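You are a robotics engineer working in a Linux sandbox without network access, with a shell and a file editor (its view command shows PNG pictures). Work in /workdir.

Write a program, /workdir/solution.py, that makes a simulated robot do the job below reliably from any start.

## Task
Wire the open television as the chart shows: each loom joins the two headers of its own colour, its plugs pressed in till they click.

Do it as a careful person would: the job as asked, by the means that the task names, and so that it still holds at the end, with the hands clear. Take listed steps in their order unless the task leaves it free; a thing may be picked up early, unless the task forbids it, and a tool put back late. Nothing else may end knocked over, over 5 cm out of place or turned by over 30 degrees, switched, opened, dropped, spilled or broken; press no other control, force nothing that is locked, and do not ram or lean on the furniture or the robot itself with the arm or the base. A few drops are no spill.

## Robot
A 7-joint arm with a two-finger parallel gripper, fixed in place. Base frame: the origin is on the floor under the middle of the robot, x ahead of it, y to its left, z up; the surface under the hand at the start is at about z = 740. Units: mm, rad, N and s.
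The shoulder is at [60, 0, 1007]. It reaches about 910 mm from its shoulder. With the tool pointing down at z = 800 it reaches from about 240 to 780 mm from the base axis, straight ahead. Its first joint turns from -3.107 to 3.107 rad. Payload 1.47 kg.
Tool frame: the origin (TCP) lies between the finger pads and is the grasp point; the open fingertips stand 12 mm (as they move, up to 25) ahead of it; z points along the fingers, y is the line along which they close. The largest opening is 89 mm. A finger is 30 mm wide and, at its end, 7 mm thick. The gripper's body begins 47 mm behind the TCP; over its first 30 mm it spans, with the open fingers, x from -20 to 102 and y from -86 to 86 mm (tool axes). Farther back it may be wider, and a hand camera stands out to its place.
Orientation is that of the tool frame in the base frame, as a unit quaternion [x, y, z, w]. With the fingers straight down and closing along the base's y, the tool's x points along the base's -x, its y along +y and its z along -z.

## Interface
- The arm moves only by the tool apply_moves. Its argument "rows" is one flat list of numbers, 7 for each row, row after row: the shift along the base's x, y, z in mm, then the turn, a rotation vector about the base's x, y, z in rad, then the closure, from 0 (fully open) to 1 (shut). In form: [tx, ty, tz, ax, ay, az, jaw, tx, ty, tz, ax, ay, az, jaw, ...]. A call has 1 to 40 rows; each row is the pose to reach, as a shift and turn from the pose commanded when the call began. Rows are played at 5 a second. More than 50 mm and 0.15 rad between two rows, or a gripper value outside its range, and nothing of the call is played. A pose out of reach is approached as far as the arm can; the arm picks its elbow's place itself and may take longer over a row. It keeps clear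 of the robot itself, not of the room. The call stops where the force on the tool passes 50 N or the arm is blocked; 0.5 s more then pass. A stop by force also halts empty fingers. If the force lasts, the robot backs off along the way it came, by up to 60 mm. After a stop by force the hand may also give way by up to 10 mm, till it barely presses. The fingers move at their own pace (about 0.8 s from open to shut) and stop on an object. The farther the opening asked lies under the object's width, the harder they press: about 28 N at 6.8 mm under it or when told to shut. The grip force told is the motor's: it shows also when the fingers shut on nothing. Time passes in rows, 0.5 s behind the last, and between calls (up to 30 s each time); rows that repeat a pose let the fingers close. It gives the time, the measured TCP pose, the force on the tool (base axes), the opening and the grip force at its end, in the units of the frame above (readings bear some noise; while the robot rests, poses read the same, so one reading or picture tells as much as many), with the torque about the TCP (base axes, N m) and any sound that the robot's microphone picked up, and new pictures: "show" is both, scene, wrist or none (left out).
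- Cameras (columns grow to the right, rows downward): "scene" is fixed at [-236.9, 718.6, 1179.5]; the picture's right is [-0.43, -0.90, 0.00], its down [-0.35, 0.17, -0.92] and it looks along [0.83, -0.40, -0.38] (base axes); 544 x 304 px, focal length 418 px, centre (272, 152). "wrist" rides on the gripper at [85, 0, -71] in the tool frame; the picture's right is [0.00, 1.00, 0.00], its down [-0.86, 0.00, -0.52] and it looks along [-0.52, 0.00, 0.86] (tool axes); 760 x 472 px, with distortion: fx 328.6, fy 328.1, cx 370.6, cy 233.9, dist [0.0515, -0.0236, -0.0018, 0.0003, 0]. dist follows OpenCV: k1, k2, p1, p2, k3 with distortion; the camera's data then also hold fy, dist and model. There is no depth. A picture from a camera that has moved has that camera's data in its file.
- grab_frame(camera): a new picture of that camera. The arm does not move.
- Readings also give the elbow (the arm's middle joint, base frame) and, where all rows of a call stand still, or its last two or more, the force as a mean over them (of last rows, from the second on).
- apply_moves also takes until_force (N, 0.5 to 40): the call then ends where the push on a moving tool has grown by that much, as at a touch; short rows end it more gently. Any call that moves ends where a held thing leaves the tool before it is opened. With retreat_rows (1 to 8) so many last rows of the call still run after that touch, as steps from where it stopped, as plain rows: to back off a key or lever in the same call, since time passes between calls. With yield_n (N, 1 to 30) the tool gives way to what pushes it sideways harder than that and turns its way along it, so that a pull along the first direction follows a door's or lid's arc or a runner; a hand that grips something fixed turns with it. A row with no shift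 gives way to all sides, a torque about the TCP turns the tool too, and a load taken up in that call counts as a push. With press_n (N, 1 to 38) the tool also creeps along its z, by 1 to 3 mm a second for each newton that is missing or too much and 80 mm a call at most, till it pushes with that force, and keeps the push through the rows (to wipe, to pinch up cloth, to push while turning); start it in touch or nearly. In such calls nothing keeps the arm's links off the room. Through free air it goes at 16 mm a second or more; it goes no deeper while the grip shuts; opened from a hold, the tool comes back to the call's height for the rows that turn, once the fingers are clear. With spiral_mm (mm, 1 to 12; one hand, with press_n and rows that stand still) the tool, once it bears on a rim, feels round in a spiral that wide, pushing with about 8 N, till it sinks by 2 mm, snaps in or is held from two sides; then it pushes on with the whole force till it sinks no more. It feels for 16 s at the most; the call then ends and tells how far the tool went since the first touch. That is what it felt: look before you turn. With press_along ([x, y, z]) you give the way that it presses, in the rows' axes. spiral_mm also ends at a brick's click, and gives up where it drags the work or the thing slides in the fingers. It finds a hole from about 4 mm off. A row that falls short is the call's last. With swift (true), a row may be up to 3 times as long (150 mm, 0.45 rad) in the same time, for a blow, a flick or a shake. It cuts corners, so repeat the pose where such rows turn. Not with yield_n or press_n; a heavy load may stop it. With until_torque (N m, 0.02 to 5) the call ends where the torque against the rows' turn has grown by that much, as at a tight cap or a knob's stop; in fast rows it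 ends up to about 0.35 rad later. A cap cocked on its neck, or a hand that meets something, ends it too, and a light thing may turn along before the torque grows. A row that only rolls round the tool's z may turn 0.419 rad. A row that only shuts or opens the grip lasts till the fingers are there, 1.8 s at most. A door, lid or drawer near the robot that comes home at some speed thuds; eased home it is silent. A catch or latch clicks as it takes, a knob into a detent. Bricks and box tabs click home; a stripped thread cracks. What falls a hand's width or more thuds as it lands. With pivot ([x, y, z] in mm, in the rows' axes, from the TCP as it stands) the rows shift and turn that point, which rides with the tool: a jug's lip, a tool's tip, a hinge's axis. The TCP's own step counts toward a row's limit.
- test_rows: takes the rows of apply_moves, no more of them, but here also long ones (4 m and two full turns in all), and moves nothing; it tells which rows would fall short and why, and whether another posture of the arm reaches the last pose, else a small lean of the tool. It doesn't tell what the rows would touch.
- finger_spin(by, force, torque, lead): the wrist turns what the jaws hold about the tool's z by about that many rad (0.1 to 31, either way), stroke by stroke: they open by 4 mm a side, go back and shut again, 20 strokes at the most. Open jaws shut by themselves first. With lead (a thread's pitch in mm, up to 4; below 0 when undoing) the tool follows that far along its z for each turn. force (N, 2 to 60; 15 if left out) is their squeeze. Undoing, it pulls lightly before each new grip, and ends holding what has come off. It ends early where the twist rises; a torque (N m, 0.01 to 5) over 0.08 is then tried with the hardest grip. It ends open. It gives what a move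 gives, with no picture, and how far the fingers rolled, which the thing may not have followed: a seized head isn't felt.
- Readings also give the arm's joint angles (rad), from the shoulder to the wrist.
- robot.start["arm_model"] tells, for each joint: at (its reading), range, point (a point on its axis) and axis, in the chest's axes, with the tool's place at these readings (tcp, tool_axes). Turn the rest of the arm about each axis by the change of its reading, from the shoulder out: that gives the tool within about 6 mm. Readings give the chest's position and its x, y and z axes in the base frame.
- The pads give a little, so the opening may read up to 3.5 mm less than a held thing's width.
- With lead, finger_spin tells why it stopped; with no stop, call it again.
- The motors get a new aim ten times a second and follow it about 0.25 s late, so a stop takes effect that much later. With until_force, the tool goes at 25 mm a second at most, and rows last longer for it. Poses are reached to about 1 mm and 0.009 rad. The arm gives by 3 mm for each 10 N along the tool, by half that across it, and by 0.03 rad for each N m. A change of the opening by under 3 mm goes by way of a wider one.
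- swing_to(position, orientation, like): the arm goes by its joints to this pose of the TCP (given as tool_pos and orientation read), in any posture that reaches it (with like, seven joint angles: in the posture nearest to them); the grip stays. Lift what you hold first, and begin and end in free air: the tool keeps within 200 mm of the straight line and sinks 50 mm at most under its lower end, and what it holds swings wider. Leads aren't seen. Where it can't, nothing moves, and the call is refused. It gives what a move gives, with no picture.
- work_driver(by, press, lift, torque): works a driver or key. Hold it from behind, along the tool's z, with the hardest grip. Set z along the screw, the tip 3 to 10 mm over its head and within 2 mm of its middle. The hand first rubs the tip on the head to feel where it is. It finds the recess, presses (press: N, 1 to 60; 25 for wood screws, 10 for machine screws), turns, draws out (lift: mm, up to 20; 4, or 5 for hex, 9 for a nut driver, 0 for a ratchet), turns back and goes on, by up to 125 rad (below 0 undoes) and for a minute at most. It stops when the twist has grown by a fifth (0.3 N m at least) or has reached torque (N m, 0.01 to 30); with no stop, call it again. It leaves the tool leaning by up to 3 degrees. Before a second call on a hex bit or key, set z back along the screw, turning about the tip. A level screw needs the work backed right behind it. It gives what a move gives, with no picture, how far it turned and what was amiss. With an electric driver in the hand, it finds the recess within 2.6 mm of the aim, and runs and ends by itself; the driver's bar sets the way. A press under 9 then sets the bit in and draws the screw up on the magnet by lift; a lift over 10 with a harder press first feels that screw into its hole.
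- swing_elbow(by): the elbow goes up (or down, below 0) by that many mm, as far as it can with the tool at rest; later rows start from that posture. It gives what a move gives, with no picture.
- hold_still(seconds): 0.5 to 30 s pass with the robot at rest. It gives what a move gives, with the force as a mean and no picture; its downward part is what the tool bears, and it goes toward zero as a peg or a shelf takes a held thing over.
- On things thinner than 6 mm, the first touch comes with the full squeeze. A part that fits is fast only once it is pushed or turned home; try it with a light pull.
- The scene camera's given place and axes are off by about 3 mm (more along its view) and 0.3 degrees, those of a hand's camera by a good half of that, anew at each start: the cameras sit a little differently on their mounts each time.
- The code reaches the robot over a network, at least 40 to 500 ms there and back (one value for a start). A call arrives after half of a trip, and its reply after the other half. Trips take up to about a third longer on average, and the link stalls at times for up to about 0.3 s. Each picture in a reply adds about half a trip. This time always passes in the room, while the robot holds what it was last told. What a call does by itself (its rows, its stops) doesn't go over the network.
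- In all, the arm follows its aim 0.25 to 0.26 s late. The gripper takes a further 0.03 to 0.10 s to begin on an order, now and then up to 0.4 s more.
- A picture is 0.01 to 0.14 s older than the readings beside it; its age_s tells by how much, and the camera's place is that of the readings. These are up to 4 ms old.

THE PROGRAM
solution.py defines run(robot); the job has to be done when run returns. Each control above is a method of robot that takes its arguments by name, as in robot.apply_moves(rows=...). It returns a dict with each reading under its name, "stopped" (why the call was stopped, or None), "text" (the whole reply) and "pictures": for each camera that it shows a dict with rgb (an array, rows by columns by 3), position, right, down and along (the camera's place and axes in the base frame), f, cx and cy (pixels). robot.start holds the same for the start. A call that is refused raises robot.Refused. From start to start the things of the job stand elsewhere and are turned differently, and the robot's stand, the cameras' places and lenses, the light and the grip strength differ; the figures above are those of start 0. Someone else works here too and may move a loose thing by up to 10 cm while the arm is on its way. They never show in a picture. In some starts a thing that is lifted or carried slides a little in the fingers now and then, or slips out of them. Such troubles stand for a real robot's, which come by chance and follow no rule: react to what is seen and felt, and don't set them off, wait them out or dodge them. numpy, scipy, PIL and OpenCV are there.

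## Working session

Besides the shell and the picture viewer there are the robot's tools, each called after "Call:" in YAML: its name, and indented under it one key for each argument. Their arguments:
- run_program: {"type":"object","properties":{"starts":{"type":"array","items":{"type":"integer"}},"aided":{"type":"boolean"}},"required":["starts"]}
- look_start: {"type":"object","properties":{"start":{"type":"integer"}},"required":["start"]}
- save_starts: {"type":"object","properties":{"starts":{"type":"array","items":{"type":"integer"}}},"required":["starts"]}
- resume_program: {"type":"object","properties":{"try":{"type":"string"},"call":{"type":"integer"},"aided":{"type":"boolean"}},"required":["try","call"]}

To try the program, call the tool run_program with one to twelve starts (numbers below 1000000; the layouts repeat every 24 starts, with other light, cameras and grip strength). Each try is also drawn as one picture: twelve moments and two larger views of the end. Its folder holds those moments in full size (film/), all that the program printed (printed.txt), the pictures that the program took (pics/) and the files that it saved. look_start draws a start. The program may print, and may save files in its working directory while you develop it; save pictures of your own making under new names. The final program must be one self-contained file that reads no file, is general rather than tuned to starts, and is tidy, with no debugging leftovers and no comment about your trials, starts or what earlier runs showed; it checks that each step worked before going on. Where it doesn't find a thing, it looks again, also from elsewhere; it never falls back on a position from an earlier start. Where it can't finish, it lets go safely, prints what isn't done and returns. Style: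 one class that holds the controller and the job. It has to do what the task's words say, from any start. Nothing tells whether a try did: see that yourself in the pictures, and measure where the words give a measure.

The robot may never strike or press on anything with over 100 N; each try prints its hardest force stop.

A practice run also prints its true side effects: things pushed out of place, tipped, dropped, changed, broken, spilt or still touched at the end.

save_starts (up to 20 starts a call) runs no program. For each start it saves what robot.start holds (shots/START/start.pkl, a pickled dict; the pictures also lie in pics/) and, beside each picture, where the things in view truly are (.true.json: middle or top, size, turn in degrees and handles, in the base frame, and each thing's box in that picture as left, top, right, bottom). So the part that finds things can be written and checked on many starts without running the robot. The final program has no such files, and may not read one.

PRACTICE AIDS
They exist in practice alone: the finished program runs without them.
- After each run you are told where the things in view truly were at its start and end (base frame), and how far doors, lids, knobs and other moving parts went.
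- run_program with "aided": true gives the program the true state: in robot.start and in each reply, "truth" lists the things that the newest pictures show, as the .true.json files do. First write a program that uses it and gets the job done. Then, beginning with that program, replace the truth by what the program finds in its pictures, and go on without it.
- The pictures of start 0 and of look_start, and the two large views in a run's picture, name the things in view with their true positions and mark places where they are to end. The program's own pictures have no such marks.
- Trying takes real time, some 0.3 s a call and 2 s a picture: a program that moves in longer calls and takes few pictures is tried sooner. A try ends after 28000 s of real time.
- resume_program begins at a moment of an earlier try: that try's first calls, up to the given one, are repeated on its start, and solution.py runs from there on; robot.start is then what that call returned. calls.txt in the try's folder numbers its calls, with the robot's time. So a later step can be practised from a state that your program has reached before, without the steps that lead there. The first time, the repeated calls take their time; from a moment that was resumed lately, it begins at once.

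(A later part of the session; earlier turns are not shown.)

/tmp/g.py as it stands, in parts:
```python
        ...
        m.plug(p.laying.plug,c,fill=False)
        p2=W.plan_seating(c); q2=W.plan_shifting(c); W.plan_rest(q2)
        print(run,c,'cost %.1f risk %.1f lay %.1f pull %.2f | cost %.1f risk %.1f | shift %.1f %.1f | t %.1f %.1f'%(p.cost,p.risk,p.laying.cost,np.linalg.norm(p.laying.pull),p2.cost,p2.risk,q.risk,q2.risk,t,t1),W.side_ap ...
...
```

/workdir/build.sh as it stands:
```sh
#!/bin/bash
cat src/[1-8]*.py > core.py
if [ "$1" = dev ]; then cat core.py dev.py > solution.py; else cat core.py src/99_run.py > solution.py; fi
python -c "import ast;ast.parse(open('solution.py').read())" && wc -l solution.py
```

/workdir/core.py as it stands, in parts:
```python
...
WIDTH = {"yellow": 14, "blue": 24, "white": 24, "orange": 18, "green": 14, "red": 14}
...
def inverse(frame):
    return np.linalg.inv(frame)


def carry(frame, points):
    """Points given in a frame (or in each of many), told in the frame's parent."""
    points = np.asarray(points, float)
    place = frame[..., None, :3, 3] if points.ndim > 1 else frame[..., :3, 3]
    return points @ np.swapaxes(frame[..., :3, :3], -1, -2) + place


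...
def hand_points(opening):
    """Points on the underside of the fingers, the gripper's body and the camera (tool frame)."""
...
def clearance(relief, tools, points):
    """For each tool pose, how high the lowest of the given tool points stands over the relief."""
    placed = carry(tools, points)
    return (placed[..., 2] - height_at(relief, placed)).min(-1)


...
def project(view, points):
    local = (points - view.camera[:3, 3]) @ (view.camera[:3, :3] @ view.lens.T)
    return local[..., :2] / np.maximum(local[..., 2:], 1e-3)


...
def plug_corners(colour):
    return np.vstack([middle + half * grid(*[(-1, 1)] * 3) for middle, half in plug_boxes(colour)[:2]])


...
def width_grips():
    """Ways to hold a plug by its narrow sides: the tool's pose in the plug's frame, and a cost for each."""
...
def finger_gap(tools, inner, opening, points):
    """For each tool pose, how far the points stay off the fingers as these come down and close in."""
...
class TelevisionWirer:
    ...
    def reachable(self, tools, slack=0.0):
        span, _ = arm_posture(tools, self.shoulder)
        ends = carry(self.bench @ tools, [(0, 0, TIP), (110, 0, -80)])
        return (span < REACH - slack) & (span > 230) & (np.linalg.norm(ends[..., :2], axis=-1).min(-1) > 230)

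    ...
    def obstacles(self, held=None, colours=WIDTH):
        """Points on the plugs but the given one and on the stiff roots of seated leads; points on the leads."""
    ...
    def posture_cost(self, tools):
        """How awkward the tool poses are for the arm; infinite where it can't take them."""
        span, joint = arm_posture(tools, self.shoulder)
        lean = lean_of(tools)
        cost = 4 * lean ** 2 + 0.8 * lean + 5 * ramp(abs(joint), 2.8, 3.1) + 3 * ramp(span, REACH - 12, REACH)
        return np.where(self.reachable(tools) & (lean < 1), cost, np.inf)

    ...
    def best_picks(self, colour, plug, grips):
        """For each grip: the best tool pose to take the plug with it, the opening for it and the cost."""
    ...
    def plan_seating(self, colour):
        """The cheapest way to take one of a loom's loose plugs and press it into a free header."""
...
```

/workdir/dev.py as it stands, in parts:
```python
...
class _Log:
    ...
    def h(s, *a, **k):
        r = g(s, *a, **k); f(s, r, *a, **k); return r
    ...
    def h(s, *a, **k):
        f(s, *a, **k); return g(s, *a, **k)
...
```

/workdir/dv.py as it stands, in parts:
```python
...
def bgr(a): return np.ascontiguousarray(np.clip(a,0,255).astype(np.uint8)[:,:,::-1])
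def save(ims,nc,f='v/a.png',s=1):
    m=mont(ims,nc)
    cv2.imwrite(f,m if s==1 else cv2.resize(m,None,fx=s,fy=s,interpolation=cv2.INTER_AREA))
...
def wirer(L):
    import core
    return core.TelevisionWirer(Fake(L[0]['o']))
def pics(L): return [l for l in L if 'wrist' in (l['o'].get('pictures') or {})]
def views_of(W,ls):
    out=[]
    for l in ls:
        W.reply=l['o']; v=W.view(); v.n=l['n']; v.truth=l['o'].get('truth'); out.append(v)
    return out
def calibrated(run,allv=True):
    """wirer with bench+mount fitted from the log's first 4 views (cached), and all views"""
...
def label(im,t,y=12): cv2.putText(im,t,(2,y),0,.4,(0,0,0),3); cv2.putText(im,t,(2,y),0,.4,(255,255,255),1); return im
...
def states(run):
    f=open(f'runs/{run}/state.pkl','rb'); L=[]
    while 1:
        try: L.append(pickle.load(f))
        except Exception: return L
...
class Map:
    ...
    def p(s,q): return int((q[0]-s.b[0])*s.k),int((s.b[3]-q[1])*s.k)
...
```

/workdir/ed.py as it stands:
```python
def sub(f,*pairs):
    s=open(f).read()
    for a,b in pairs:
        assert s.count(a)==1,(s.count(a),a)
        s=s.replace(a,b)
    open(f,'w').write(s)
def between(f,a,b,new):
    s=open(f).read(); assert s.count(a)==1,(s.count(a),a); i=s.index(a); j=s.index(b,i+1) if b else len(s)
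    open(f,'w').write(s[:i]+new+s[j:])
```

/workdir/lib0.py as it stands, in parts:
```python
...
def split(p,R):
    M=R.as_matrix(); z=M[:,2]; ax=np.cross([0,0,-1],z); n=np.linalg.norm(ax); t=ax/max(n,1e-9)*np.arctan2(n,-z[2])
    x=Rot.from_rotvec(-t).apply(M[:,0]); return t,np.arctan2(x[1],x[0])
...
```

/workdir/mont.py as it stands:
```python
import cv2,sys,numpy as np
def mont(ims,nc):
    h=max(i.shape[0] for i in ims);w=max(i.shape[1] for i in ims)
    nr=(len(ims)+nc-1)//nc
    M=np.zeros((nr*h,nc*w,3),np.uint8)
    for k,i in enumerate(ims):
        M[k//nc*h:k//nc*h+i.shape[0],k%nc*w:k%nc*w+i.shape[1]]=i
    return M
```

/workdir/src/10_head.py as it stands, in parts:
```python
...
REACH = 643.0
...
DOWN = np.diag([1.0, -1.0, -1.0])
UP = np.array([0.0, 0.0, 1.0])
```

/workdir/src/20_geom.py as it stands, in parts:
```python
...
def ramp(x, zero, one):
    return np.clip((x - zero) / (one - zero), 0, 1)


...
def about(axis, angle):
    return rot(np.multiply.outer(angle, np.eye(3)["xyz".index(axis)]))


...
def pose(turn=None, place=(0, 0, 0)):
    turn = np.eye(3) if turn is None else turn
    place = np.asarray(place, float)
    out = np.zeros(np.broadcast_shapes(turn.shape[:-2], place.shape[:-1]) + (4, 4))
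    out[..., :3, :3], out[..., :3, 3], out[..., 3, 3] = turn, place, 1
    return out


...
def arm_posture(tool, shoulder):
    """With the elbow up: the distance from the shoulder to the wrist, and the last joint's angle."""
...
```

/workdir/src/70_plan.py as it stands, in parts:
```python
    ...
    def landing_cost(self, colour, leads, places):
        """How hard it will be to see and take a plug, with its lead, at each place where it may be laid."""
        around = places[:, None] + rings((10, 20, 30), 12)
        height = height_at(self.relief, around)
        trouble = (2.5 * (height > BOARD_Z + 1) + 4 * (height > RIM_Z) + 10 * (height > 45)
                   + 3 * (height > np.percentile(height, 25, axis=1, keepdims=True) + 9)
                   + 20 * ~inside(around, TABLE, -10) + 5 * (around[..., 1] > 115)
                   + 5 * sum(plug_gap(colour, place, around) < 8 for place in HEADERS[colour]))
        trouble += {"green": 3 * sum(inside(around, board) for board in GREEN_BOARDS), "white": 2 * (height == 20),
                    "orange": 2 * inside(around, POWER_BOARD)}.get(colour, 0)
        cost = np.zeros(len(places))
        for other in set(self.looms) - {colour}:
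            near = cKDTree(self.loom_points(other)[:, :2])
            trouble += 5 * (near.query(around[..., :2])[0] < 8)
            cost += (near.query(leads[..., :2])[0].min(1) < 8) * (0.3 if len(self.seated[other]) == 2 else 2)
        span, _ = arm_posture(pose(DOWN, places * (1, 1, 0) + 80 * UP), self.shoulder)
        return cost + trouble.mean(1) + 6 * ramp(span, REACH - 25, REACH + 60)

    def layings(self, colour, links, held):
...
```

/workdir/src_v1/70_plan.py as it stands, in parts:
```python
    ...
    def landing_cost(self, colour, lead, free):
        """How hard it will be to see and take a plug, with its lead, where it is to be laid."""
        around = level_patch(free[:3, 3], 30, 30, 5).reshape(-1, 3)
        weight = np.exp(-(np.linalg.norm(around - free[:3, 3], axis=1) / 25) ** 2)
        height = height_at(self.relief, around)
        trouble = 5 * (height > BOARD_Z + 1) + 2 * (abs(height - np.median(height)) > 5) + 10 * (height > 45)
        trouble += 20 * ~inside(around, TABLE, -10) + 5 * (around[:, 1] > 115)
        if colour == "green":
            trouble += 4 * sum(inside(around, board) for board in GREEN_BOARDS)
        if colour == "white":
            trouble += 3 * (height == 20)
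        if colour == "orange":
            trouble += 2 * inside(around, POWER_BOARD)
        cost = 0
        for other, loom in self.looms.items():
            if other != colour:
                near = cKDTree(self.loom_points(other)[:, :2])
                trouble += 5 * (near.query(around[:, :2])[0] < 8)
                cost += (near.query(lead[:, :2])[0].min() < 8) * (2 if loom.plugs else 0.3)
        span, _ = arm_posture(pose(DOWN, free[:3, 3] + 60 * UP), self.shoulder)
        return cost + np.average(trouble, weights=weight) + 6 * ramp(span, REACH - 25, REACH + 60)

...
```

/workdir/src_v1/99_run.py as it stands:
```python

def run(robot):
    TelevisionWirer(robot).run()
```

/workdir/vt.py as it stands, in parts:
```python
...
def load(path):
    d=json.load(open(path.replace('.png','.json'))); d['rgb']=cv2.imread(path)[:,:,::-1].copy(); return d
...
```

```bash
cd /workdir && python - <<'E'
from ed import *
sub('src/70_plan.py',("        cost = 0\n        for other in set(self.looms) - {colour}:","        cost = np.zeros(len(places))\n        for other in set(self.looms) - {colour}:"))
E
./build.sh dev; python /tmp/g.py; ls v/a.png
```

```text
1485 solution.py
014_start0 white cost 3.9 risk 0.2 lay 2.3 pull 0.35 | cost 2.6 risk 1.5 | shift 3.9 1.0 | t 6.4 0.4 [0. 0. 0.]
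014_start0 green cost 3.5 risk 0.1 lay 0.1 pull 0.00 | cost 5.1 risk 1.3 | shift 2.8 0.7 | t 5.4 0.6 [0. 0. 0.]
014_start0 red cost 3.7 risk 0.6 lay 1.5 pull 0.35 | cost 1.3 risk 0.3 | shift 6.8 1.3 | t 3.8 0.4 [0. 0. 0.]
014_start0 yellow cost 3.0 risk 1.1 lay 1.4 pull 0.00 | cost 0.8 risk 0.4 | shift 2.1 3.0 | t 2.2 0.3 [0. 0. 0.]
014_start0 blue cost 3.5 risk 0.1 lay 2.3 pull 0.15 | cost 5.0 risk 3.8 | shift 1.2 4.3 | t 1.5 0.2 [0. 0. 0.]
014_start0 orange cost 7.3 risk 2.2 lay 3.2 pull 0.35 | cost 3.8 risk 1.4 | shift 3.5 0.7 | t 1.6 0.3 [0. 0. 0.]
014_start5 red cost 1.9 risk 0.2 lay 0.6 pull 0.15 | cost 1.1 risk 0.0 | shift 1.0 1.0 | t 4.5 0.3 [0. 0. 0.]
014_start5 yellow cost 3.3 risk 0.0 lay 1.4 pull 0.35 | cost 6.5 risk 4.9 | shift 2.3 2.1 | t 4.9 0.3 [0. 0. 0.]
014_start5 green cost 1.7 risk 0.2 lay 0.6 pull 0.15 | cost 0.8 risk 0.2 | shift 1.4 1.9 | t 4.0 0.4 [0. 0. 0.]
014_start5 orange cost 4.1 risk 0.1 lay 0.7 pull 0.15 | cost 7.5 risk 4.3 | shift 8.0 4.0 | t 3.3 0.5 [0. 0. 0.]
014_start5 white cost 2.2 risk 0.1 lay 0.9 pull 0.15 | cost 1.2 risk 0.1 | shift 1.3 1.0 | t 1.9 0.3 [0. 0. 0.]
014_start5 blue cost 2.1 risk 0.2 lay 1.1 pull 0.35 | cost 0.5 risk 0.1 | shift 0.9 1.0 | t 0.9 0.2 [0. 0. 0.]
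014_start8 yellow cost 0.9 risk 0.1 lay 0.3 pull 0.00 | cost 0.6 risk 0.1 | shift 2.0 1.0 | t 3.7 0.2 [0. 0. 0.]
014_start8 red cost 2.0 risk 0.2 lay 0.6 pull 0.15 | cost 0.8 risk 0.0 | shift 1.3 1.0 | t 3.3 0.2 [0. 0. 0.]
014_start8 blue cost 1.3 risk 0.5 lay 0.5 pull 0.15 | cost 0.4 risk 0.2 | shift 0.9 1.0 | t 2.9 0.3 [0. 0. 0.]
014_start8 white cost 2.4 risk 0.2 lay 0.6 pull 0.15 | cost 2.6 risk 0.5 | shift 2.6 2.3 | t 3.3 0.4 [0. 0. 0.]
014_start8 green cost 3.4 risk 0.4 lay 0.4 pull 0.00 | cost 1.9 risk 0.0 | shift 1.6 0.7 | t 2.7 0.6 [0. 0. 0.]
014_start8 orange cost 3.9 risk 0.3 lay 1.8 pull 0.15 | cost 2.0 risk 0.2 | shift 3.6 1.0 | t 1.1 0.3 [0. 0. 0.]
014_start17 red cost 3.5 risk 0.1 lay 0.1 pull 0.00 | cost 12.7 risk 4.5 | shift 1.1 1.1 | t 5.0 0.3 [0. 0. 0.]
014_start17 green cost 4.2 risk 0.0 lay 0.7 pull 0.15 | cost 3.5 risk 0.1 | shift 1.0 1.0 | t 3.9 0.4 [0. 0. 0.]Traceback (most recent call last):
  File "/tmp/g.py", line 13, in <module>
    t1=time.time(); q=W.plan_shifting(c); t1=time.time()-t1; W.plan_rest(q)
                                                             ~~~~~~~~~~~^^^
  File "/workdir/core.py", line 1196, in plan_rest
    colour = plan.colour
             ^^^^^^^^^^^
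AttributeError: 'types.SimpleNamespace' object has no attribute 'colour'
ls: cannot access 'v/a.png': No such file or directory
```

```bash
cd /workdir && sed -i 's/; W.plan_rest(q)$/; np.isfinite(q.risk) and W.plan_rest(q)/; s/; W.plan_rest(q2)$/; np.isfinite(q2.risk) and W.plan_rest(q2)/' /tmp/g.py && python /tmp/g.py | tail -6; ls v/a.png
```

```text
014_start17 red cost 3.5 risk 0.1 lay 0.1 pull 0.00 | cost 12.7 risk 4.5 | shift 1.1 1.1 | t 3.8 0.3 [0. 0. 0.]
014_start17 green cost 4.2 risk 0.0 lay 0.7 pull 0.15 | cost 3.5 risk 0.1 | shift 1.0 1.0 | t 3.7 0.3 [0. 0. 0.]
014_start17 yellow cost 7.7 risk 3.3 lay 0.7 pull 0.00 | cost 3.7 risk 0.5 | shift inf 1.3 | t 2.6 0.3 [0. 0. 0.]
014_start17 orange cost 4.2 risk 0.2 lay 0.3 pull 0.00 | cost 4.8 risk 1.4 | shift 1.9 1.0 | t 2.2 0.3 [0. 0. 0.]
014_start17 blue cost 2.8 risk 1.0 lay 0.2 pull 0.00 | cost 0.8 risk 0.0 | shift 1.6 1.0 | t 1.7 0.3 [0. 0. 0.]
014_start17 white cost 4.1 risk 0.2 lay 1.6 pull 0.00 | cost 2.0 risk 0.2 | shift 1.4 9.0 | t 1.0 0.2 [0. 0. 0.]
v/a.png
```

View /workdir/v/a.png

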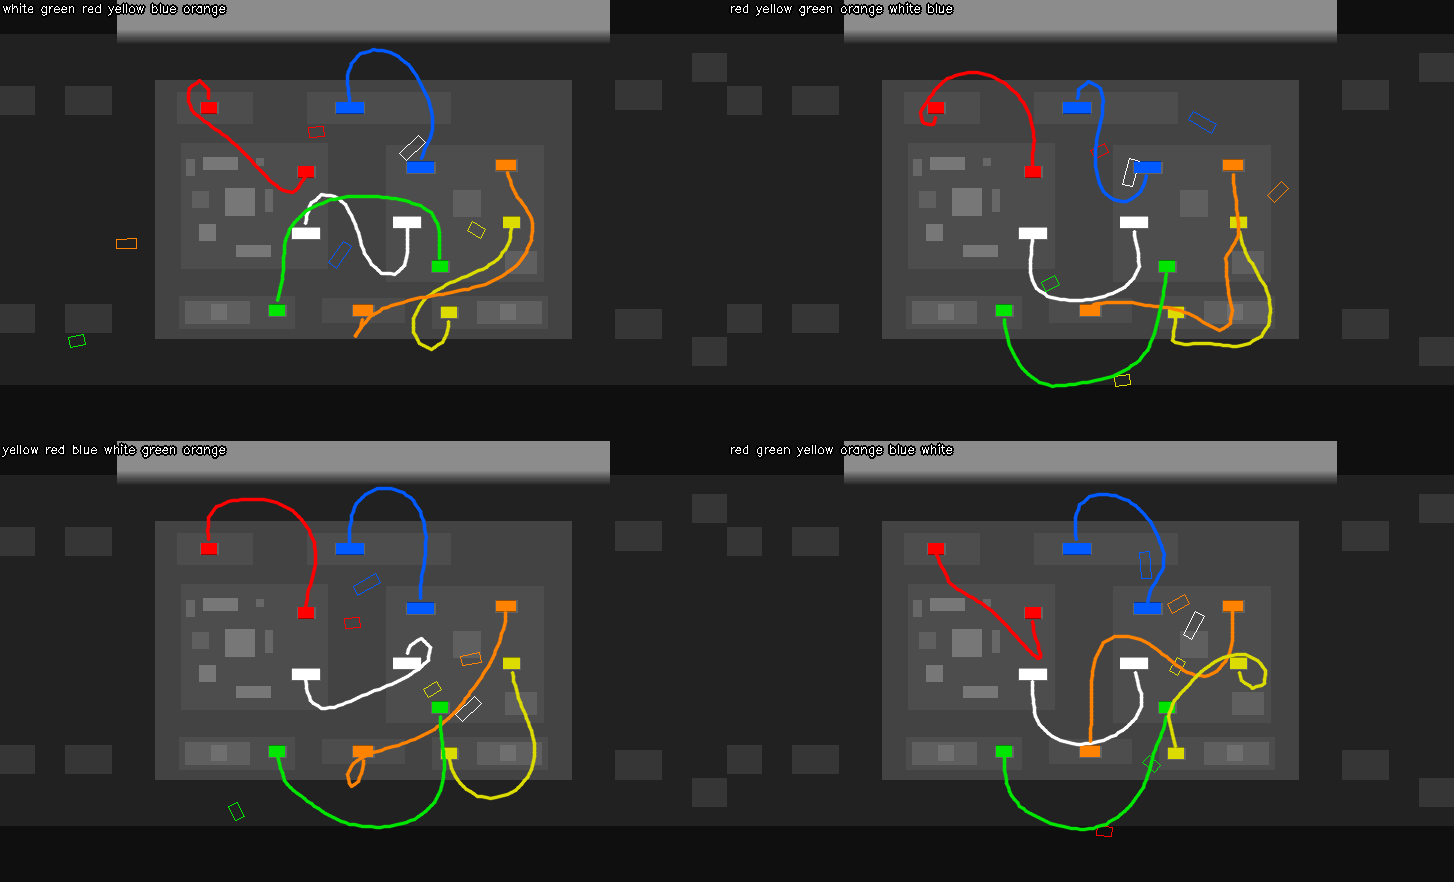

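```bash
cd /workdir && cat > /tmp/h.py <<'E'
from dv import *
from core import *
for run,c in (('014_start17','red'),('014_start5','yellow'),('014_start5','orange'),('014_start0','blue')):
    S=states(run); W=wirer([pickle.load(open(f'runs/{run}/log.pkl','rb'))]); W.bench=S[0]['bench']
    looms={}
    for st in S:
        for k,l in st['looms'].items():
            if k not in looms and len(l.plugs)==2: l.ends=list(l.plugs); looms[k]=l
    W.looms=looms; p=W.plan_seating(c)
    l=looms[c]; print(carry(inverse(l.ends[1]),l.lead[-6:]).T,carry(inverse(l.ends[0]),l.lead[:6]).T); l.lead=p.laying.lead; l.ends=[p.goal,p.laying.plug]; l.plugs=l.ends[1:]; W.seated[c][p.header]=p.goal
    g,gc=width_grips(); B=l.plugs[0]; T=B@g[gc==0]; h,s=W.obstacles(B)
    print(run,c,W.shoulder,B[:3,3],p.goal[:3,3],W.posture_cost(T).min(),finger_gap(T,WIDTH[c],WIDTH[c]+7,s).max(),clearance(W.relief,T,hand_points(21)).max(),(W.best_picks(c,B,g)[2]+gc).min(),W.plan_seating(c).risk)
    print(carry(inverse(B),l.lead[-8:]).T)
E
python /tmp/h.py
```

```text
[[-5.77 -4.15 -2.52 -1.38 -0.24  0.4 ]
 [25.77 22.12 18.48 14.66 10.83  6.89]
 [ 8.41  8.09  7.78  7.5   7.22  6.98]] [[ 0.26  0.   -0.51 -1.53 -2.81 -4.56]
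 [ 8.47 12.43 16.4  20.27 24.03 27.61]
 [ 6.45  6.89  6.89  6.89  7.32  7.73]]
014_start17 red [ -59.11 -425.25  267.17] [  13.2  -164.75   10.  ] [-52.  34.  37.] 0.1732586745716712 10.758249282836914 4.376411699561412 2.6054854814779675 4.463221912851976
[[-9.39 -7.59 -5.82 -4.33 -2.85 -1.45 -0.87 -0.28]
 [32.67 29.09 25.51 21.79 18.08 14.34 10.38  6.43]
 [33.   33.   33.   33.   33.   33.   33.   33.  ]]
[[-9.62 -7.55 -5.01 -1.85  0.9   3.27]
 [10.82 13.2  14.63 14.35 12.32  9.17]
 [-2.25  0.22  2.95  5.39  7.47  8.14]] [[-0.   -0.27 -0.53 -0.54 -0.02 -0.03]
 [ 8.5  12.47 16.43 20.43 24.4  28.4 ]
 [ 6.    5.56  5.12  5.12  5.11  5.11]]
014_start5 yellow [  37.28 -353.58  266.34] [  29.67 -155.88   17.  ] [135. -12.  37.] 0.931009540427069 0.1296095848083496 9.999999999999996 4.761068450309509 4.931009540427069
[[-17.32 -14.77 -12.16  -8.5   -4.84  -1.75  -1.    -0.24]
 [  3.74   6.82   9.82  11.44  13.06  13.6    9.67   5.74]
 [ 26.    26.    26.    26.    26.    26.    26.    26.  ]]
[[19.18 15.54 12.14  9.05  5.96  2.86]
 [23.81 22.44 20.69 18.56 16.43 14.3 ]
 [-0.45  0.5   1.68  3.06  4.44  5.81]] [[ 0.    0.   -1.01 -2.34 -4.13 -5.47]
 [ 8.5  12.5  16.35 19.87 23.17 26.7 ]
 [ 6.    6.    5.62  4.26  2.88  1.56]]
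014_start5 orange [  37.28 -353.58  266.34] [ 27.7  -59.87  34.  ] [  0. -92.  37.] 0.48359518804735946 -1.5402956008911133 10.0 4.064961156318342 4.068554432896203
[[30.09 26.17 22.25 18.32 14.42 10.54  6.66  2.79]
 [11.38 10.54  9.78  9.03  8.15  7.17  6.19  5.21]
 [ 9.    9.    9.    9.    9.    9.    9.    9.  ]]
[[-2.53 -0.88  0.29  0.48  0.39  0.31]
 [23.65 20.16 16.5  12.56  8.57  4.58]
 [ 4.27  5.33  6.42  7.12  7.39  7.66]] [[ 0.28  0.55  0.83  1.61  2.9   4.66]
 [ 8.47 12.43 16.4  20.3  24.07 27.64]
 [ 5.56  5.13  4.69  4.28  3.9   3.54]]
014_start0 blue [-188.7  -599.15  267.14] [79.01 53.69 34.  ] [-12.  92.  37.] 2.384186146286993e-08 9.456541061401367 10.0 2.384186146286993e-08 2.384186146286993e-08
[[-7.16 -4.16 -2.54 -0.92  0.26  0.17  0.07  0.  ]
 [29.03 26.56 22.9  19.24 15.5  11.5   7.5   4.5 ]
 [ 9.    9.    9.    9.    9.    9.    9.    9.  ]]
```

```bash
cd /workdir && python - <<'E'
from ed import *
sub('src/70_plan.py',("""        span, _ = arm_posture(pose(DOWN, places * (1, 1, 0) + 80 * UP), self.shoulder)
        return cost + trouble.mean(1) + 6 * ramp(span, REACH - 25, REACH + 60)
""","""        tools = pose(about("z", np.arange(around.shape[1])) @ DOWN, around * (1, 1, 0) + 80 * UP)
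        return cost + (trouble + 5 * ~self.reachable(tools)).mean(1)
"""))
E
./build.sh dev
```

```text
1485 solution.py
```

Call:
run_program:
  starts: [24,29,32,41]

```text
start 24: the program ran to its end; ended at 781 s after 281 calls; force stops 0; side effects: none; picture: runs/015_start24/film.png
truly, at the start (base frame, mm): white loom middle [447.0, 655.0, 753.0]; white loom plug middle [368.0, 650.0, 757.0], turned -44.0 degrees; white loom plug middle [482.0, 684.0, 750.0], turned -143.0 degrees; red loom middle [689.0, 68.0, 752.0]; red loom plug middle [727.0, 80.0, 759.0], turned -177.0 degrees; red loom plug middle [633.0, 35.0, 751.0], turned 44.0 degrees; blue loom middle [338.0, 536.0, 756.0]; blue loom plug middle [375.0, 476.0, 757.0], turned 101.0 degrees; blue loom plug middle [370.0, 584.0, 757.0], turned 51.0 degrees; green loom middle [606.0, 55.0, 752.0]; green loom plug middle [524.0, 99.0, 750.0], turned 152.0 degrees; yellow loom middle [301.0, 514.0, 758.0]; yellow loom plug middle [317.0, 507.0, 757.0], turned 174.0 degrees; yellow loom plug middle [350.0, 577.0, 757.0], turned 142.0 degrees; orange loom middle [746.0, 27.0, 756.0]; orange loom plug middle [745.0, -75.0, 752.0], turned -177.0 degrees
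truly, at the end (base frame, mm): white loom middle [598.0, 281.0, 774.0]; white loom plug middle [564.0, 314.0, 777.0], turned -46.0 degrees; white loom plug middle [636.0, 256.0, 777.0], turned 136.0 degrees; red loom middle [580.0, 411.0, 781.0]; red loom plug middle [582.0, 456.0, 777.0], turned 138.0 degrees; red loom plug middle [603.0, 354.0, 777.0], turned 133.0 degrees; blue loom middle [638.0, 304.0, 773.0]; blue loom plug middle [680.0, 283.0, 777.0], turned 135.0 degrees; blue loom plug middle [673.0, 366.0, 777.0], turned 133.0 degrees; green loom middle [578.0, 289.0, 786.0]; green loom plug middle [629.0, 206.0, 777.0], turned -44.0 degrees; green loom plug middle [496.0, 283.0, 777.0], turned -46.0 degrees; yellow loom middle [621.0, 176.0, 785.0]; yellow loom plug middle [605.0, 172.0, 778.0], turned 136.0 degrees; yellow loom plug middle [703.0, 189.0, 777.0], turned 133.0 degrees; orange loom middle [663.0, 217.0, 786.0]
 lean 15 q7 -1.8>-0.1 land (-236 53 17 y38 t0) 0.3 pull 0.00
  99  297s seated [ 0.7  0.3 -0.2]
 105  308s study red sure 1.74 (-226 60 18 y47 t18)
 105  308s plan (-226 60 18 y47 t18) -> (-52 34 37 y180 t0) cost 3.3 risk 0.4 pitch -7 shift 0 depth 3.0 open 7 lean 13 q7 2.6>-0.2 
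 115  335s seated [ 0.2 -0.6  0.2]
 125  358s study red UNSURE 1.28 
 128  370s study yellow sure 1.94 (-389 14 18 y-172 t1) (-363 -60 17 y-141 t1)
 128  370s plan (-363 -60 17 y-141 t1) -> (78 -94 37 y180 t0) cost 1.9 risk 0.3 pitch 7 shift 3 depth 3.0 open 7 lean 6 q7 2.8>2.7 land (104 -20 34 y149 t0) 1.1 pull 0.00
 140  408s seated [-0.2 -0.2  0. ]
 145  419s study yellow sure 1.81 (89 -31 39 y147 t11)
 145  419s plan (89 -31 39 y147 t11) -> (135 -12 37 y180 t0) cost 2.1 risk 1.3 pitch 7 shift -9 depth 5.5 open 7 lean 4 q7 0.1>-0.5 
 155  441s seated [0.8 0.  0.3]
 160  452s study yellow sure 1.82 
 163  462s study blue sure 1.88 (-380 32 17 y97 t0) (-300 -41 17 y146 t3)
 163  462s plan (-300 -41 17 y146 t3) -> (52 38 37 y180 t0) cost 3.6 risk 0.0 pitch -0 shift 0 depth 3.0 open 7 lean 3 q7 0.8>-0.4 land (-43 67 30 y116 t0) 1.6 pull 0.15
 175  494s seated [ 0.7 -0.  -0.1]
 180  506s study blue sure 1.74 (-40 50 36 y112 t18)
 180  506s plan (-40 50 36 y112 t18) -> (-12 92 37 y180 t0) cost 4.4 risk 1.9 pitch 15 shift -6 depth 3.0 open 9 lean 9 q7 0.8>-0.3 
 190  530s seated [ 0.5 -0.6  0.4]
 195  541s study blue sure 1.71 
 198  551s study orange sure 1.64 (208 3 17 y126 t31) (351 -169 12 y-135 t31)
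 198  551s plan (351 -169 12 y-135 t31) -> (130 40 37 y0 t0) cost 6.4 risk 3.2 pitch 7 shift -6 depth 3.0 open 9 lean 26 q7 1.9>-0.5 land (44 -163 10 y-119 t0) 1.0 pull 0.15
 210  592s seated [ 1.2 -0.   1.6]
 220  619s study orange UNSURE 0.91 
 220  619s SHIFT orange (-105 26 138 y-89 t0) risk 6.7 at 22 lean 2
 225  630s TAKE FAILED 0.4
 235  659s study orange UNSURE 0.73 
 235  659s SHIFT orange (243 282 40 y143 t0) risk 22.0 at 163 lean 39
 240  669s TAKE FAILED 0.0
 251  700s study orange UNSURE 1.03 
 251  700s SHIFT orange (-2 165 241 y-131 t0) risk 5.7 at 26 lean 25
 256  713s TAKE FAILED 0.0
 263  732s study orange sure 1.07 (62 -144 17 y-147 t39)
 263  732s plan (62 -144 17 y-147 t39) -> (0 -92 37 y0 t0) cost 3.9 risk 1.1 pitch 22 shift -3 depth 3.0 open 7 lean 19 q7 1.8>-0.7 
 273  761s seated [0.5 0.6 0.8]
 278  772s study orange sure 1.55 
 281  781s seats [0.32 0.49 0.44 0.45 0.37 0.17 0.24 0.27 0.4  0.24 0.32 0.37]
SEATED 12 at 781.1
real 1018 s, in calls 907 s, cpu 99

start 29: the program ran to its end; ended at 1957 s after 726 calls; force stops 0; side effects: none; picture: runs/015_start29/film.png
truly, at the start (base frame, mm): white loom middle [428.0, 253.0, 760.0]; white loom plug middle [410.0, 304.0, 757.0], turned 131.0 degrees; white loom plug middle [459.0, 276.0, 757.0], turned -140.0 degrees; red loom middle [430.0, -224.0, 753.0]; red loom plug middle [473.0, -170.0, 757.0], turned 34.0 degrees; blue loom middle [430.0, 372.0, 754.0]; blue loom plug middle [400.0, 321.0, 757.0], turned 55.0 degrees; blue loom plug middle [428.0, 427.0, 757.0], turned -113.0 degrees; green loom middle [289.0, -186.0, 755.0]; yellow loom middle [556.0, 311.0, 756.0]; yellow loom plug middle [451.0, 318.0, 757.0], turned -91.0 degrees; yellow loom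 plug middle [636.0, 288.0, 750.0], turned -38.0 degrees; orange loom middle [561.0, -453.0, 752.0]; orange loom plug middle [533.0, -389.0, 758.0], turned 178.0 degrees; open television middle [412.0, 48.0, 763.0], turned -88.0 degrees; job board middle [412.0, 48.0, 747.0], turned -88.0 degrees
truly, at the end (base frame, mm): white loom middle [383.0, 49.0, 784.0]; white loom plug middle [389.0, 99.0, 777.0], turned 94.0 degrees; white loom plug middle [413.0, 55.0, 765.0], turned -166.0 degrees; red loom middle [441.0, 153.0, 785.0]; red loom plug middle [500.0, 192.0, 777.0], turned 88.0 degrees; red loom plug middle [445.0, 102.0, 777.0], turned -86.0 degrees; blue loom middle [484.0, 28.0, 775.0]; blue loom plug middle [452.0, -2.0, 777.0], turned 90.0 degrees; blue loom plug middle [504.0, 64.0, 777.0], turned -90.0 degrees; green loom middle [288.0, 43.0, 772.0]; green loom plug middle [318.0, 123.0, 777.0], turned 96.0 degrees; green loom plug middle [363.0, -23.0, 777.0], turned 88.0 degrees; yellow loom middle [375.0, -83.0, 779.0]; yellow loom plug middle [321.0, -33.0, 777.0], turned -92.0 degrees; yellow loom plug middle [405.0, -87.0, 778.0], turned 91.0 degrees; orange loom middle [406.0, -2.0, 785.0]
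y-55 t0)
  !call 542 ['stopped in row 8: the force on the tool changed by as much a']
 552 1493s study white UNSURE 1.35 
 552 1493s SHIFT white (-21 -4 43 y-69 t0) risk 2.6 at 29 lean 3
 557 1506s REST (-16 2 31 y-80 t0)
  !call 559 ['stopped in row 10: the force on the tool changed by as much ']
 569 1540s study white UNSURE 1.38 
 569 1540s SHIFT white (-14 0 49 y-88 t0) risk 2.7 at 30 lean 9
 574 1555s REST (-17 0 39 y-88 t0)
  !call 576 ['stopped in row 8: the force on the tool changed by as much a']
 581 1573s seats [0.18 0.5  0.48 0.48 0.4  0.32 0.24 0.51 0.41 0.33 0.43]
 581 1573s search white UNSURE 1.38 (-17 0 39 y-88 t0)
 590 1599s study white UNSURE 1.39 
 590 1599s SHIFT white (-10 -3 60 y-80 t0) risk 2.8 at 33 lean 1
 595 1612s REST (-14 2 46 y-92 t0)
  !call 597 ['stopped in row 6: the force on the tool changed by as much a']
 608 1646s study white UNSURE 1.39 
 608 1646s SHIFT white (-8 -4 63 y-75 t0) risk 2.8 at 33 lean 3
 613 1660s REST (-16 -1 50 y-87 t0)
  !call 615 ['stopped in row 6: the force on the tool changed by as much a']
 625 1692s study white UNSURE 1.34 
 625 1692s SHIFT white (-19 -4 46 y-82 t0) risk 2.7 at 30 lean 3
 630 1704s REST (-15 2 35 y-93 t0)
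  !call 632 ['stopped in row 9: the force on the tool changed by as much a']
 643 1738s study white UNSURE 1.41 
 643 1738s SHIFT white (-11 3 43 y-103 t0) risk 2.5 at 29 lean 3
 648 1752s REST (-6 0 40 y-109 t0)
  !call 650 ['stopped in row 8: the force on the tool changed by as much a']
 661 1786s study white UNSURE 1.45 
 661 1786s SHIFT white (-4 -6 56 y-80 t0) risk 2.5 at 31 lean 2
 667 1802s REST (-13 0 43 y-86 t0)
  !call 669 ['stopped in row 8: the force on the tool changed by as much a']
 680 1838s study white UNSURE 1.40 
 680 1838s SHIFT white (-4 1 61 y-97 t0) risk 2.8 at 33 lean 1
 685 1850s REST (-18 3 48 y-97 t0)
  !call 687 ['stopped in row 6: the force on the tool changed by as much a']
 697 1882s study white UNSURE 1.35 
 697 1882s SHIFT white (-17 3 31 y-93 t0) risk 2.9 at 33 lean 2
 702 1894s REST (-17 3 31 y-93 t0)
 714 1928s study white UNSURE 1.35 
 714 1928s SHIFT white (-17 -3 42 y-82 t0) risk 2.5 at 29 lean 1
 719 1940s REST (-22 1 31 y-80 t0)
  !call 721 ['stopped in row 10: the force on the tool changed by as much ']
 726 1957s seats [0.22 0.5  0.49 0.46 0.41 0.3  0.3  0.52 0.38 0.41 0.44]
 726 1957s search white UNSURE 1.35 (-22 1 31 y-80 t0)
Not done: 1 of the white loom's plugs not seated.
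SEATED 11 at 1956.9
real 2194 s, in calls 1869 s, cpu 320

start 32: the program ran to its end; ended at 733 s after 268 calls; force stops 0; side effects: none; picture: runs/015_start32/film.png
truly, at the start (base frame, mm): white loom middle [388.0, 446.0, 754.0]; white loom plug middle [358.0, 435.0, 757.0], turned 145.0 degrees; white loom plug middle [382.0, 494.0, 757.0], turned -65.0 degrees; red loom middle [711.0, 37.0, 754.0]; red loom plug middle [728.0, -20.0, 757.0], turned 122.0 degrees; blue loom middle [305.0, 466.0, 755.0]; blue loom plug middle [339.0, 440.0, 757.0], turned 113.0 degrees; blue loom plug middle [363.0, 499.0, 757.0], turned 94.0 degrees; green loom middle [817.0, 16.0, 753.0]; green loom plug middle [760.0, -87.0, 757.0], turned -14.0 degrees; yellow loom middle [331.0, 643.0, 755.0]; yellow loom plug middle [350.0, 704.0, 750.0], turned 140.0 degrees; yellow loom plug middle [393.0, 643.0, 757.0], turned 114.0 degrees; orange loom middle [838.0, -29.0, 753.0]; orange loom plug middle [863.0, 69.0, 757.0], turned -159.0 degrees; open television middle [562.0, 265.0, 763.0], turned -45.0 degrees
truly, at the end (base frame, mm): white loom middle [552.0, 239.0, 785.0]; white loom plug middle [511.0, 287.0, 778.0], turned 135.0 degrees; white loom plug middle [582.0, 228.0, 777.0], turned -46.0 degrees; red loom middle [577.0, 399.0, 770.0]; red loom plug middle [529.0, 429.0, 777.0], turned -42.0 degrees; red loom plug middle [550.0, 326.0, 777.0], turned -48.0 degrees; blue loom middle [660.0, 322.0, 774.0]; blue loom plug middle [619.0, 339.0, 777.0], turned -45.0 degrees; blue loom plug middle [626.0, 255.0, 777.0], turned -45.0 degrees; green loom middle [478.0, 174.0, 772.0]; green loom plug middle [442.0, 255.0, 777.0],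 turned 136.0 degrees; green loom plug middle [575.0, 179.0, 777.0], turned 135.0 degrees; yellow loom middle [580.0, 113.0, 777.0]; yellow loom plug middle [551.0, 144.0, 777.0], turned 138.0 degrees; yellow loom plug middle [650.0, 161.0, 777.0], turned 135.0 degrees; orange loom middle [562.0, 177.0, 780.0]
0.1]
 119  336s study blue sure 1.77 
 122  348s study white sure 1.88 (-264 -24 17 y-170 t2) (-289 36 17 y-20 t2)
 122  348s plan (-289 36 17 y-20 t2) -> (40 -12 37 y0 t0) cost 2.2 risk 0.0 pitch 0 shift 0 depth 3.0 open 7 lean 2 q7 0.5>-0.4 land (95 -55 34 y-140 t0) 0.6 pull 0.15
  !call 133 ['stopped in row 6: the force on the tool changed by as much a']
 135  380s seated [0.1 0.4 4.2]
 140  390s study white sure 1.79 (98 -23 36 y-153 t61)
 140  390s SHIFT white (98 -23 36 y-153 t61) risk 5.1 at 33 lean 3
 145  401s REST (97 -35 100 y-135 t22)
  !call 147 ['out of reach, approached as far as the arm can: row 2 (row 2']
 152  416s study white sure 1.53 (121 -32 38 y-126 t66)
 152  416s SHIFT white (121 -32 38 y-126 t66) risk 3.6 at 32 lean 22
 157  427s TAKE FAILED 0.0
 162  437s study white sure 1.65 (119 -35 38 y-123 t47)
 162  437s plan (119 -35 38 y-123 t47) -> (-52 -22 37 y180 t0) cost 8.8 risk 7.3 pitch 7 shift 0 depth 1.0 open 11 lean 28 q7 -1.6>-0.3 
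 172  476s seated [-0.3  4.6  0.8]
 177  487s study white sure 1.55 
 180  497s study green sure 1.67 (281 64 18 y-85 t3) (388 -110 17 y31 t2)
 180  497s plan (281 64 18 y-85 t3) -> (70 -52 37 y180 t0) cost 3.5 risk 0.4 pitch 15 shift 0 depth 3.0 open 7 lean 14 q7 0.9>2.8 land (-115 -145 17 y-65 t0) 0.4 pull 0.00
 192  538s seated [0.2 0.4 1.4]
 197  549s study green sure 1.66 (-102 -135 18 y-66 t40)
 197  549s SHIFT green (-102 -135 18 y-66 t40) risk 4.8 at 95 lean 9
 202  559s REST (-105 -149 34 y-60 t0)
 210  580s study green sure 1.67 (-106 -127 17 y-79 t10)
 210  580s plan (-106 -127 17 y-79 t10) -> (-78 -92 37 y180 t0) cost 8.7 risk 7.2 pitch 7 shift 0 depth 1.0 open 11 lean 17 q7 -2.1>-0.2 
 220  607s seated [ 0.3 -0.1  1. ]
 225  618s study green sure 1.74 
 230  632s study orange sure 1.82 (375 -65 17 y-115 t4) (351 74 17 y-114 t4)
 230  632s plan (375 -65 17 y-115 t4) -> (0 -92 37 y180 t0) cost 4.1 risk 0.3 pitch -7 shift 0 depth 3.0 open 7 lean 11 q7 -1.9>-0.3 land (113 -8 34 y-178 t0) 2.0 pull 0.00
  !call 241 ['stopped in row 6: the force on the tool changed by as much a']
 243  673s seated [0.  0.4 4.1]
 248  684s study orange sure 1.62 (97 -23 34 y-166 t8)
 248  684s plan (97 -23 34 y-166 t8) -> (130 40 37 y180 t0) cost 2.1 risk 0.1 pitch -7 shift -3 depth 3.0 open 7 lean 1 q7 2.4>2.6 
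 259  709s seated [ 0.8 -0.3  0.3]
 264  721s study orange sure 1.71 
 268  732s seats [0.52 0.46 0.51 0.56 0.39 0.19 0.46 0.41 0.42 0.46 0.59 0.38]
SEATED 12 at 732.5
real 985 s, in calls 896 s, cpu 79

start 41: the program ran to its end; ended at 867 s after 313 calls; force stops 0; side effects: none; picture: runs/015_start41/film.png
truly, at the start (base frame, mm): white loom middle [523.0, 216.0, 755.0]; white loom plug middle [461.0, 204.0, 757.0], turned -126.0 degrees; white loom plug middle [520.0, 229.0, 757.0], turned -9.0 degrees; red loom middle [376.0, -444.0, 758.0]; red loom plug middle [292.0, -381.0, 750.0], turned -150.0 degrees; blue loom middle [480.0, 271.0, 755.0]; blue loom plug middle [450.0, 221.0, 757.0], turned 37.0 degrees; blue loom plug middle [509.0, 247.0, 757.0], turned -50.0 degrees; green loom middle [496.0, -258.0, 762.0]; yellow loom middle [682.0, 232.0, 746.0]; yellow loom plug middle [692.0, 198.0, 751.0], turned 149.0 degrees; yellow loom plug middle [692.0, 255.0, 751.0], turned -96.0 degrees; orange loom middle [483.0, -431.0, 765.0]; orange loom plug middle [421.0, -434.0, 757.0], turned -24.0 degrees; open television middle [485.0, -60.0, 763.0], turned -90.0 degrees
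truly, at the end (base frame, mm): white loom middle [478.0, -37.0, 782.0]; white loom plug middle [473.0, -100.0, 777.0], turned -88.0 degrees; white loom plug middle [464.0, -8.0, 777.0], turned 89.0 degrees; red loom middle [560.0, 33.0, 789.0]; red loom plug middle [577.0, 80.0, 777.0], turned 89.0 degrees; red loom plug middle [519.0, -8.0, 777.0], turned -92.0 degrees; blue loom middle [593.0, -89.0, 772.0]; blue loom plug middle [577.0, -48.0, 777.0], turned -89.0 degrees; blue loom plug middle [523.0, -112.0, 777.0], turned -92.0 degrees; green loom middle [382.0, -40.0, 780.0]; green loom plug middle [433.0, -130.0, 777.0], turned 83.0 degrees; green loom plug middle [393.0, 18.0, 777.0], turned 96.0 degrees; yellow loom middle [447.0, -158.0, 772.0]; yellow loom plug middle [392.0, -138.0, 777.0], turned -90.0 degrees; yellow loom plug middle [473.0, -195.0, 777.0], turned -88.0 degrees; orange loom middle [464.0, -122.0, 787.0]
s seated [ 0.  -0.3 -0.7]
 150  444s study orange sure 1.83 (269 65 18 y117 t7)
 150  444s plan (269 65 18 y117 t7) -> (0 -92 37 y180 t0) cost 7.1 risk 0.2 pitch -0 shift 0 depth 3.0 open 7 lean 7 q7 0.6>-0.2 
 158  472s SWEEP 0 [ 5. 11.]
  !call 160 ['stopped in row 8: the force on the tool changed by as much a']
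 162  482s seated [-0.  -0.2  1.6]
 171  501s study orange sure 1.35 
 174  512s study blue sure 1.93 (-281 -34 18 y128 t1) (-307 24 17 y41 t2)
 174  512s plan (-281 -34 18 y128 t1) -> (-12 92 37 y0 t0) cost 2.7 risk 0.9 pitch 15 shift -6 depth 3.0 open 7 lean 15 q7 -2.0>-0.1 land (54 83 34 y-85 t0) 0.2 pull 0.15
 186  544s seated [ 0.4 -0.8 -0.5]
 191  555s study blue sure 1.81 (53 126 25 y-67 t14)
 191  555s plan (53 126 25 y-67 t14) -> (52 38 37 y0 t0) cost 12.1 risk 8.0 pitch 45 shift -6 depth 1.0 open 9 lean 36 q7 1.5>-1.8 
 201  581s seated [-0.1  1.3 -0.2]
 208  600s study blue sure 1.81 
 211  610s study white sure 1.82 (-290 51 17 y57 t12) (-264 -22 18 y-35 t4)
 211  610s plan (-290 51 17 y57 t12) -> (-52 -22 37 y180 t0) cost 4.3 risk 0.1 pitch 7 shift -0 depth 3.0 open 7 lean 5 q7 2.6>-0.0 land (-5 39 30 y88 t0) 2.1 pull 0.00
 223  643s seated [-0.2  0.5  0.2]
 233  668s study white UNSURE 1.63 
 233  668s SHIFT white (-18 42 34 y87 t0) risk 3.1 at 67 lean 3
 238  683s REST (-18 43 31 y87 t0)
 245  700s study white sure 1.32 (-53 56 55 y93 t39)
 245  700s plan (-53 56 55 y93 t39) -> (40 -12 37 y0 t0) cost 6.3 risk 3.5 pitch -22 shift -0 depth 1.0 open 9 lean 16 q7 -1.9>-0.2 
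 255  728s seated [-0.7 -0.3  0.8]
 261  740s study white sure 1.54 
 265  751s study yellow sure 1.88 (-315 208 11 y-1 t31) (-258 208 11 y-123 t12)
 265  751s plan (-315 208 11 y-1 t31) -> (135 -12 37 y0 t0) cost 10.2 risk 3.7 pitch -22 shift -3 depth 3.0 open 11 lean 4 q7 -2.8>2.3 land (194 -9 17 y-127 t0) 2.0 pull 0.15
  !call 278 ['stopped in row 6: the force on the tool changed by as much a']
 280  792s seated [-0.1 -0.7  1.2]
 285  802s study yellow sure 1.86 (198 -7 17 y-129 t51)
 285  802s SHIFT yellow (198 -7 17 y-129 t51) risk 2.1 at 33 lean 13
 290  811s TAKE FAILED 0.8
 295  821s study yellow sure 1.86 (205 -5 18 y-145 t37)
 295  821s plan (205 -5 18 y-145 t37) -> (78 -94 37 y0 t0) cost 7.4 risk 3.7 pitch 0 shift 0 depth 1.0 open 9 lean 28 q7 1.9>-0.4 
 305  848s seated [-0.5  1.2  0.6]
 310  858s study yellow sure 1.65 
 313  867s seats [0.55 0.37 0.51 0.44 0.27 0.39 0.33 0.38 0.36 0.46 0.45 0.37]
SEATED 12 at 866.8
real 1172 s, in calls 1069 s, cpu 90
```

```bash
cd /workdir && cat > pr.sh <<'E'
#!/bin/bash
# unusual lines of runs
for r in "$@"; do echo "== $r"; grep -v -E "study [a-z]+ sure|s plan |s seated|^real" $r/printed.txt | sed -E "s/\['stopped in row ([0-9]+): the force on the tool changed.*/guard row \1/" | cut -c1-${W:-130} | head -${N:-25}; done
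E
chmod +x pr.sh; N=16 ./pr.sh runs/015_start*; cat > st.py <<'E'
# st.py run:n[:half] ... -> the last 4 pictures of the study that ended at call n, with that loom drawn
from dv import *
from core import *
ims=[]
for a in sys.argv[1:]:
    run,n,*h=a.split(':'); n=int(n); W,L,_=calibrated(run,False)
    st=[s for s in states(run) if s['tag']=='study' and s['n']<=n][-1]; c=st['colour']; lo=st['looms'].get(c)
    for v in views_of(W,[l for l in pics(L) if l['n']<=st['n']][-4:]):
        im=bgr(v.rgb); s=1; M=None
        if lo:
            P=project(v,np.vstack([lo.lead]+[p[:3,3] for p in lo.ends])); P=np.clip(P,0,(760,472)); ce=(P.min(0)+P.max(0))/2; s=380/(np.ptp(P,axis=0).max()+(float(h[0]) if h else 70))
            M=np.array([[s,0,190-s*ce[0]],[0,s,190-s*ce[1]]]); im=cv2.warpAffine(im,M,(380,380),flags=cv2.INTER_CUBIC)
            px=lambda P:np.clip(project(v,P)*s+M[:,2],-9999,9999).astype(np.int32)
            for q,su in zip(px(lo.lead),lo.support): cv2.circle(im,tuple(map(int,q)),1,(255,0,255) if su>.25 else (0,0,0),-1)
            for p in lo.plugs: cv2.polylines(im,[cv2.convexHull(px(carry(p,plug_corners(c))))],True,(255,0,255))
        else: im=cv2.resize(im,(380,236)); im=cv2.copyMakeBorder(im,0,144,0,0,0)
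        ims.append(label(im,'%s %d'%(run,v.n)))
save(ims,4)
E
grep -n UNSURE runs/015_start29/printed.txt | head -5 | cut -c1-100
```

```text
== runs/015_start24
  11   46s search yellow sure 1.65 (-363 -60 17 y-141 t2) (-389 14 17 y-172 t3) | blue sure 1.65 (-300 -40 17 y146 t3) (-380 33 17
 125  358s study red UNSURE 1.28 
 220  619s study orange UNSURE 0.91 
 220  619s SHIFT orange (-105 26 138 y-89 t0) risk 6.7 at 22 lean 2
 225  630s TAKE FAILED 0.4
 235  659s study orange UNSURE 0.73 
 235  659s SHIFT orange (243 282 40 y143 t0) risk 22.0 at 163 lean 39
 240  669s TAKE FAILED 0.0
 251  700s study orange UNSURE 1.03 
 251  700s SHIFT orange (-2 165 241 y-131 t0) risk 5.7 at 26 lean 25
 256  713s TAKE FAILED 0.0
 281  781s seats [0.32 0.49 0.44 0.45 0.37 0.17 0.24 0.27 0.4  0.24 0.32 0.37]
SEATED 12 at 781.1
== runs/015_start29
  10   41s search yellow sure 1.58 (-232 232 10 y51 t6) (-268 48 17 y-3 t6) | blue sure 1.66 (-377 29 17 y-25 t2) (-274 -2 17 y141
  26  101s SWEEP 1 [12.  0.]
  30  124s PRESS FAILED [ 0.   4.4 36.5]
  30  124s REST (-380 -50 18 y135 t0)
  77  256s study red UNSURE 0.75 
  98  312s SHIFT orange (146 128 19 y106 t44) risk 6.0 at 87 lean 24
 103  323s REST (131 153 63 y144 t0)
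  !call 104 guard row 9
 104  327s TRANSFER FAILED 2.7 stopped in row 9: the force on the tool changed by as much as was asked; the commanded pose now lie
 110  340s SHIFT orange (113 134 18 y131 t45) risk 2.3 at 35 lean 14
 115  350s TAKE FAILED 0.0
 126  371s TAKE FAILED 19.7
 131  382s SHIFT orange (118 146 18 y164 t2) risk 4.7 at 91 lean 3
 136  391s REST (140 86 32 y117 t0)
 149  417s TAKE FAILED 19.7
  !call 232 guard row 7
== runs/015_start32
  11   50s search yellow sure 1.86 (-461 162 10 y-172 t6) (-387 149 17 y153 t4) | blue sure 1.76 (-306 25 17 y140 t3) (-281 -34 17
  !call 133 guard row 6
 140  390s SHIFT white (98 -23 36 y-153 t61) risk 5.1 at 33 lean 3
 145  401s REST (97 -35 100 y-135 t22)
  !call 147 ['out of reach, approached as far as the arm can: row 2 (row 2']
 152  416s SHIFT white (121 -32 38 y-126 t66) risk 3.6 at 32 lean 22
 157  427s TAKE FAILED 0.0
 197  549s SHIFT green (-102 -135 18 y-66 t40) risk 4.8 at 95 lean 9
 202  559s REST (-105 -149 34 y-60 t0)
  !call 241 guard row 6
 268  732s seats [0.52 0.46 0.51 0.56 0.39 0.19 0.46 0.41 0.42 0.46 0.59 0.38]
SEATED 12 at 732.5
== runs/015_start41
  11   41s search yellow sure 1.71 (-315 209 11 y1 t32) (-258 209 11 y-123 t14) | blue sure 1.60 (-282 -34 16 y127 t2) (-307 25 16
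  79  242s SWEEP 1 [12.  0.]
  83  265s PRESS FAILED [ 1.5 -1.8 38.2]
  83  265s REST (86 -102 44 y-107 t0)
  90  286s SHIFT green (31 -140 19 y-77 t119) risk 5.5 at 29 lean 14
  95  296s REST (39 -134 17 y-97 t77)
  96  300s TRANSFER FAILED 0.8 None
 101  311s SHIFT green (24 -156 15 y-86 t58) risk 5.5 at 26 lean 19
 106  320s REST (21 -138 18 y-96 t0)
  !call 107 ['out of reach, approached as far as the arm can: row 15 (row ']
 107  327s TRANSFER FAILED 2.9 None
  !call 110 ['out of reach, approached as far as the arm can: row 3 (row 3']
 158  472s SWEEP 0 [ 5. 11.]
  !call 160 guard row 8
 233  668s study white UNSURE 1.63 
 233  668s SHIFT white (-18 42 34 y87 t0) risk 3.1 at 67 lean 3
13:  77  256s study red UNSURE 0.75 
69: 327  878s study white UNSURE 1.45 
73: 341  918s study white UNSURE 1.45 
76: 359  965s study white UNSURE 1.44 
79: 376 1010s study white UNSURE 1.43 
```

```bash
cd /workdir && python st.py 015_start29:327 015_start41:233 015_start24:220:300 015_start29:77:150
```

```text
(no output)
```

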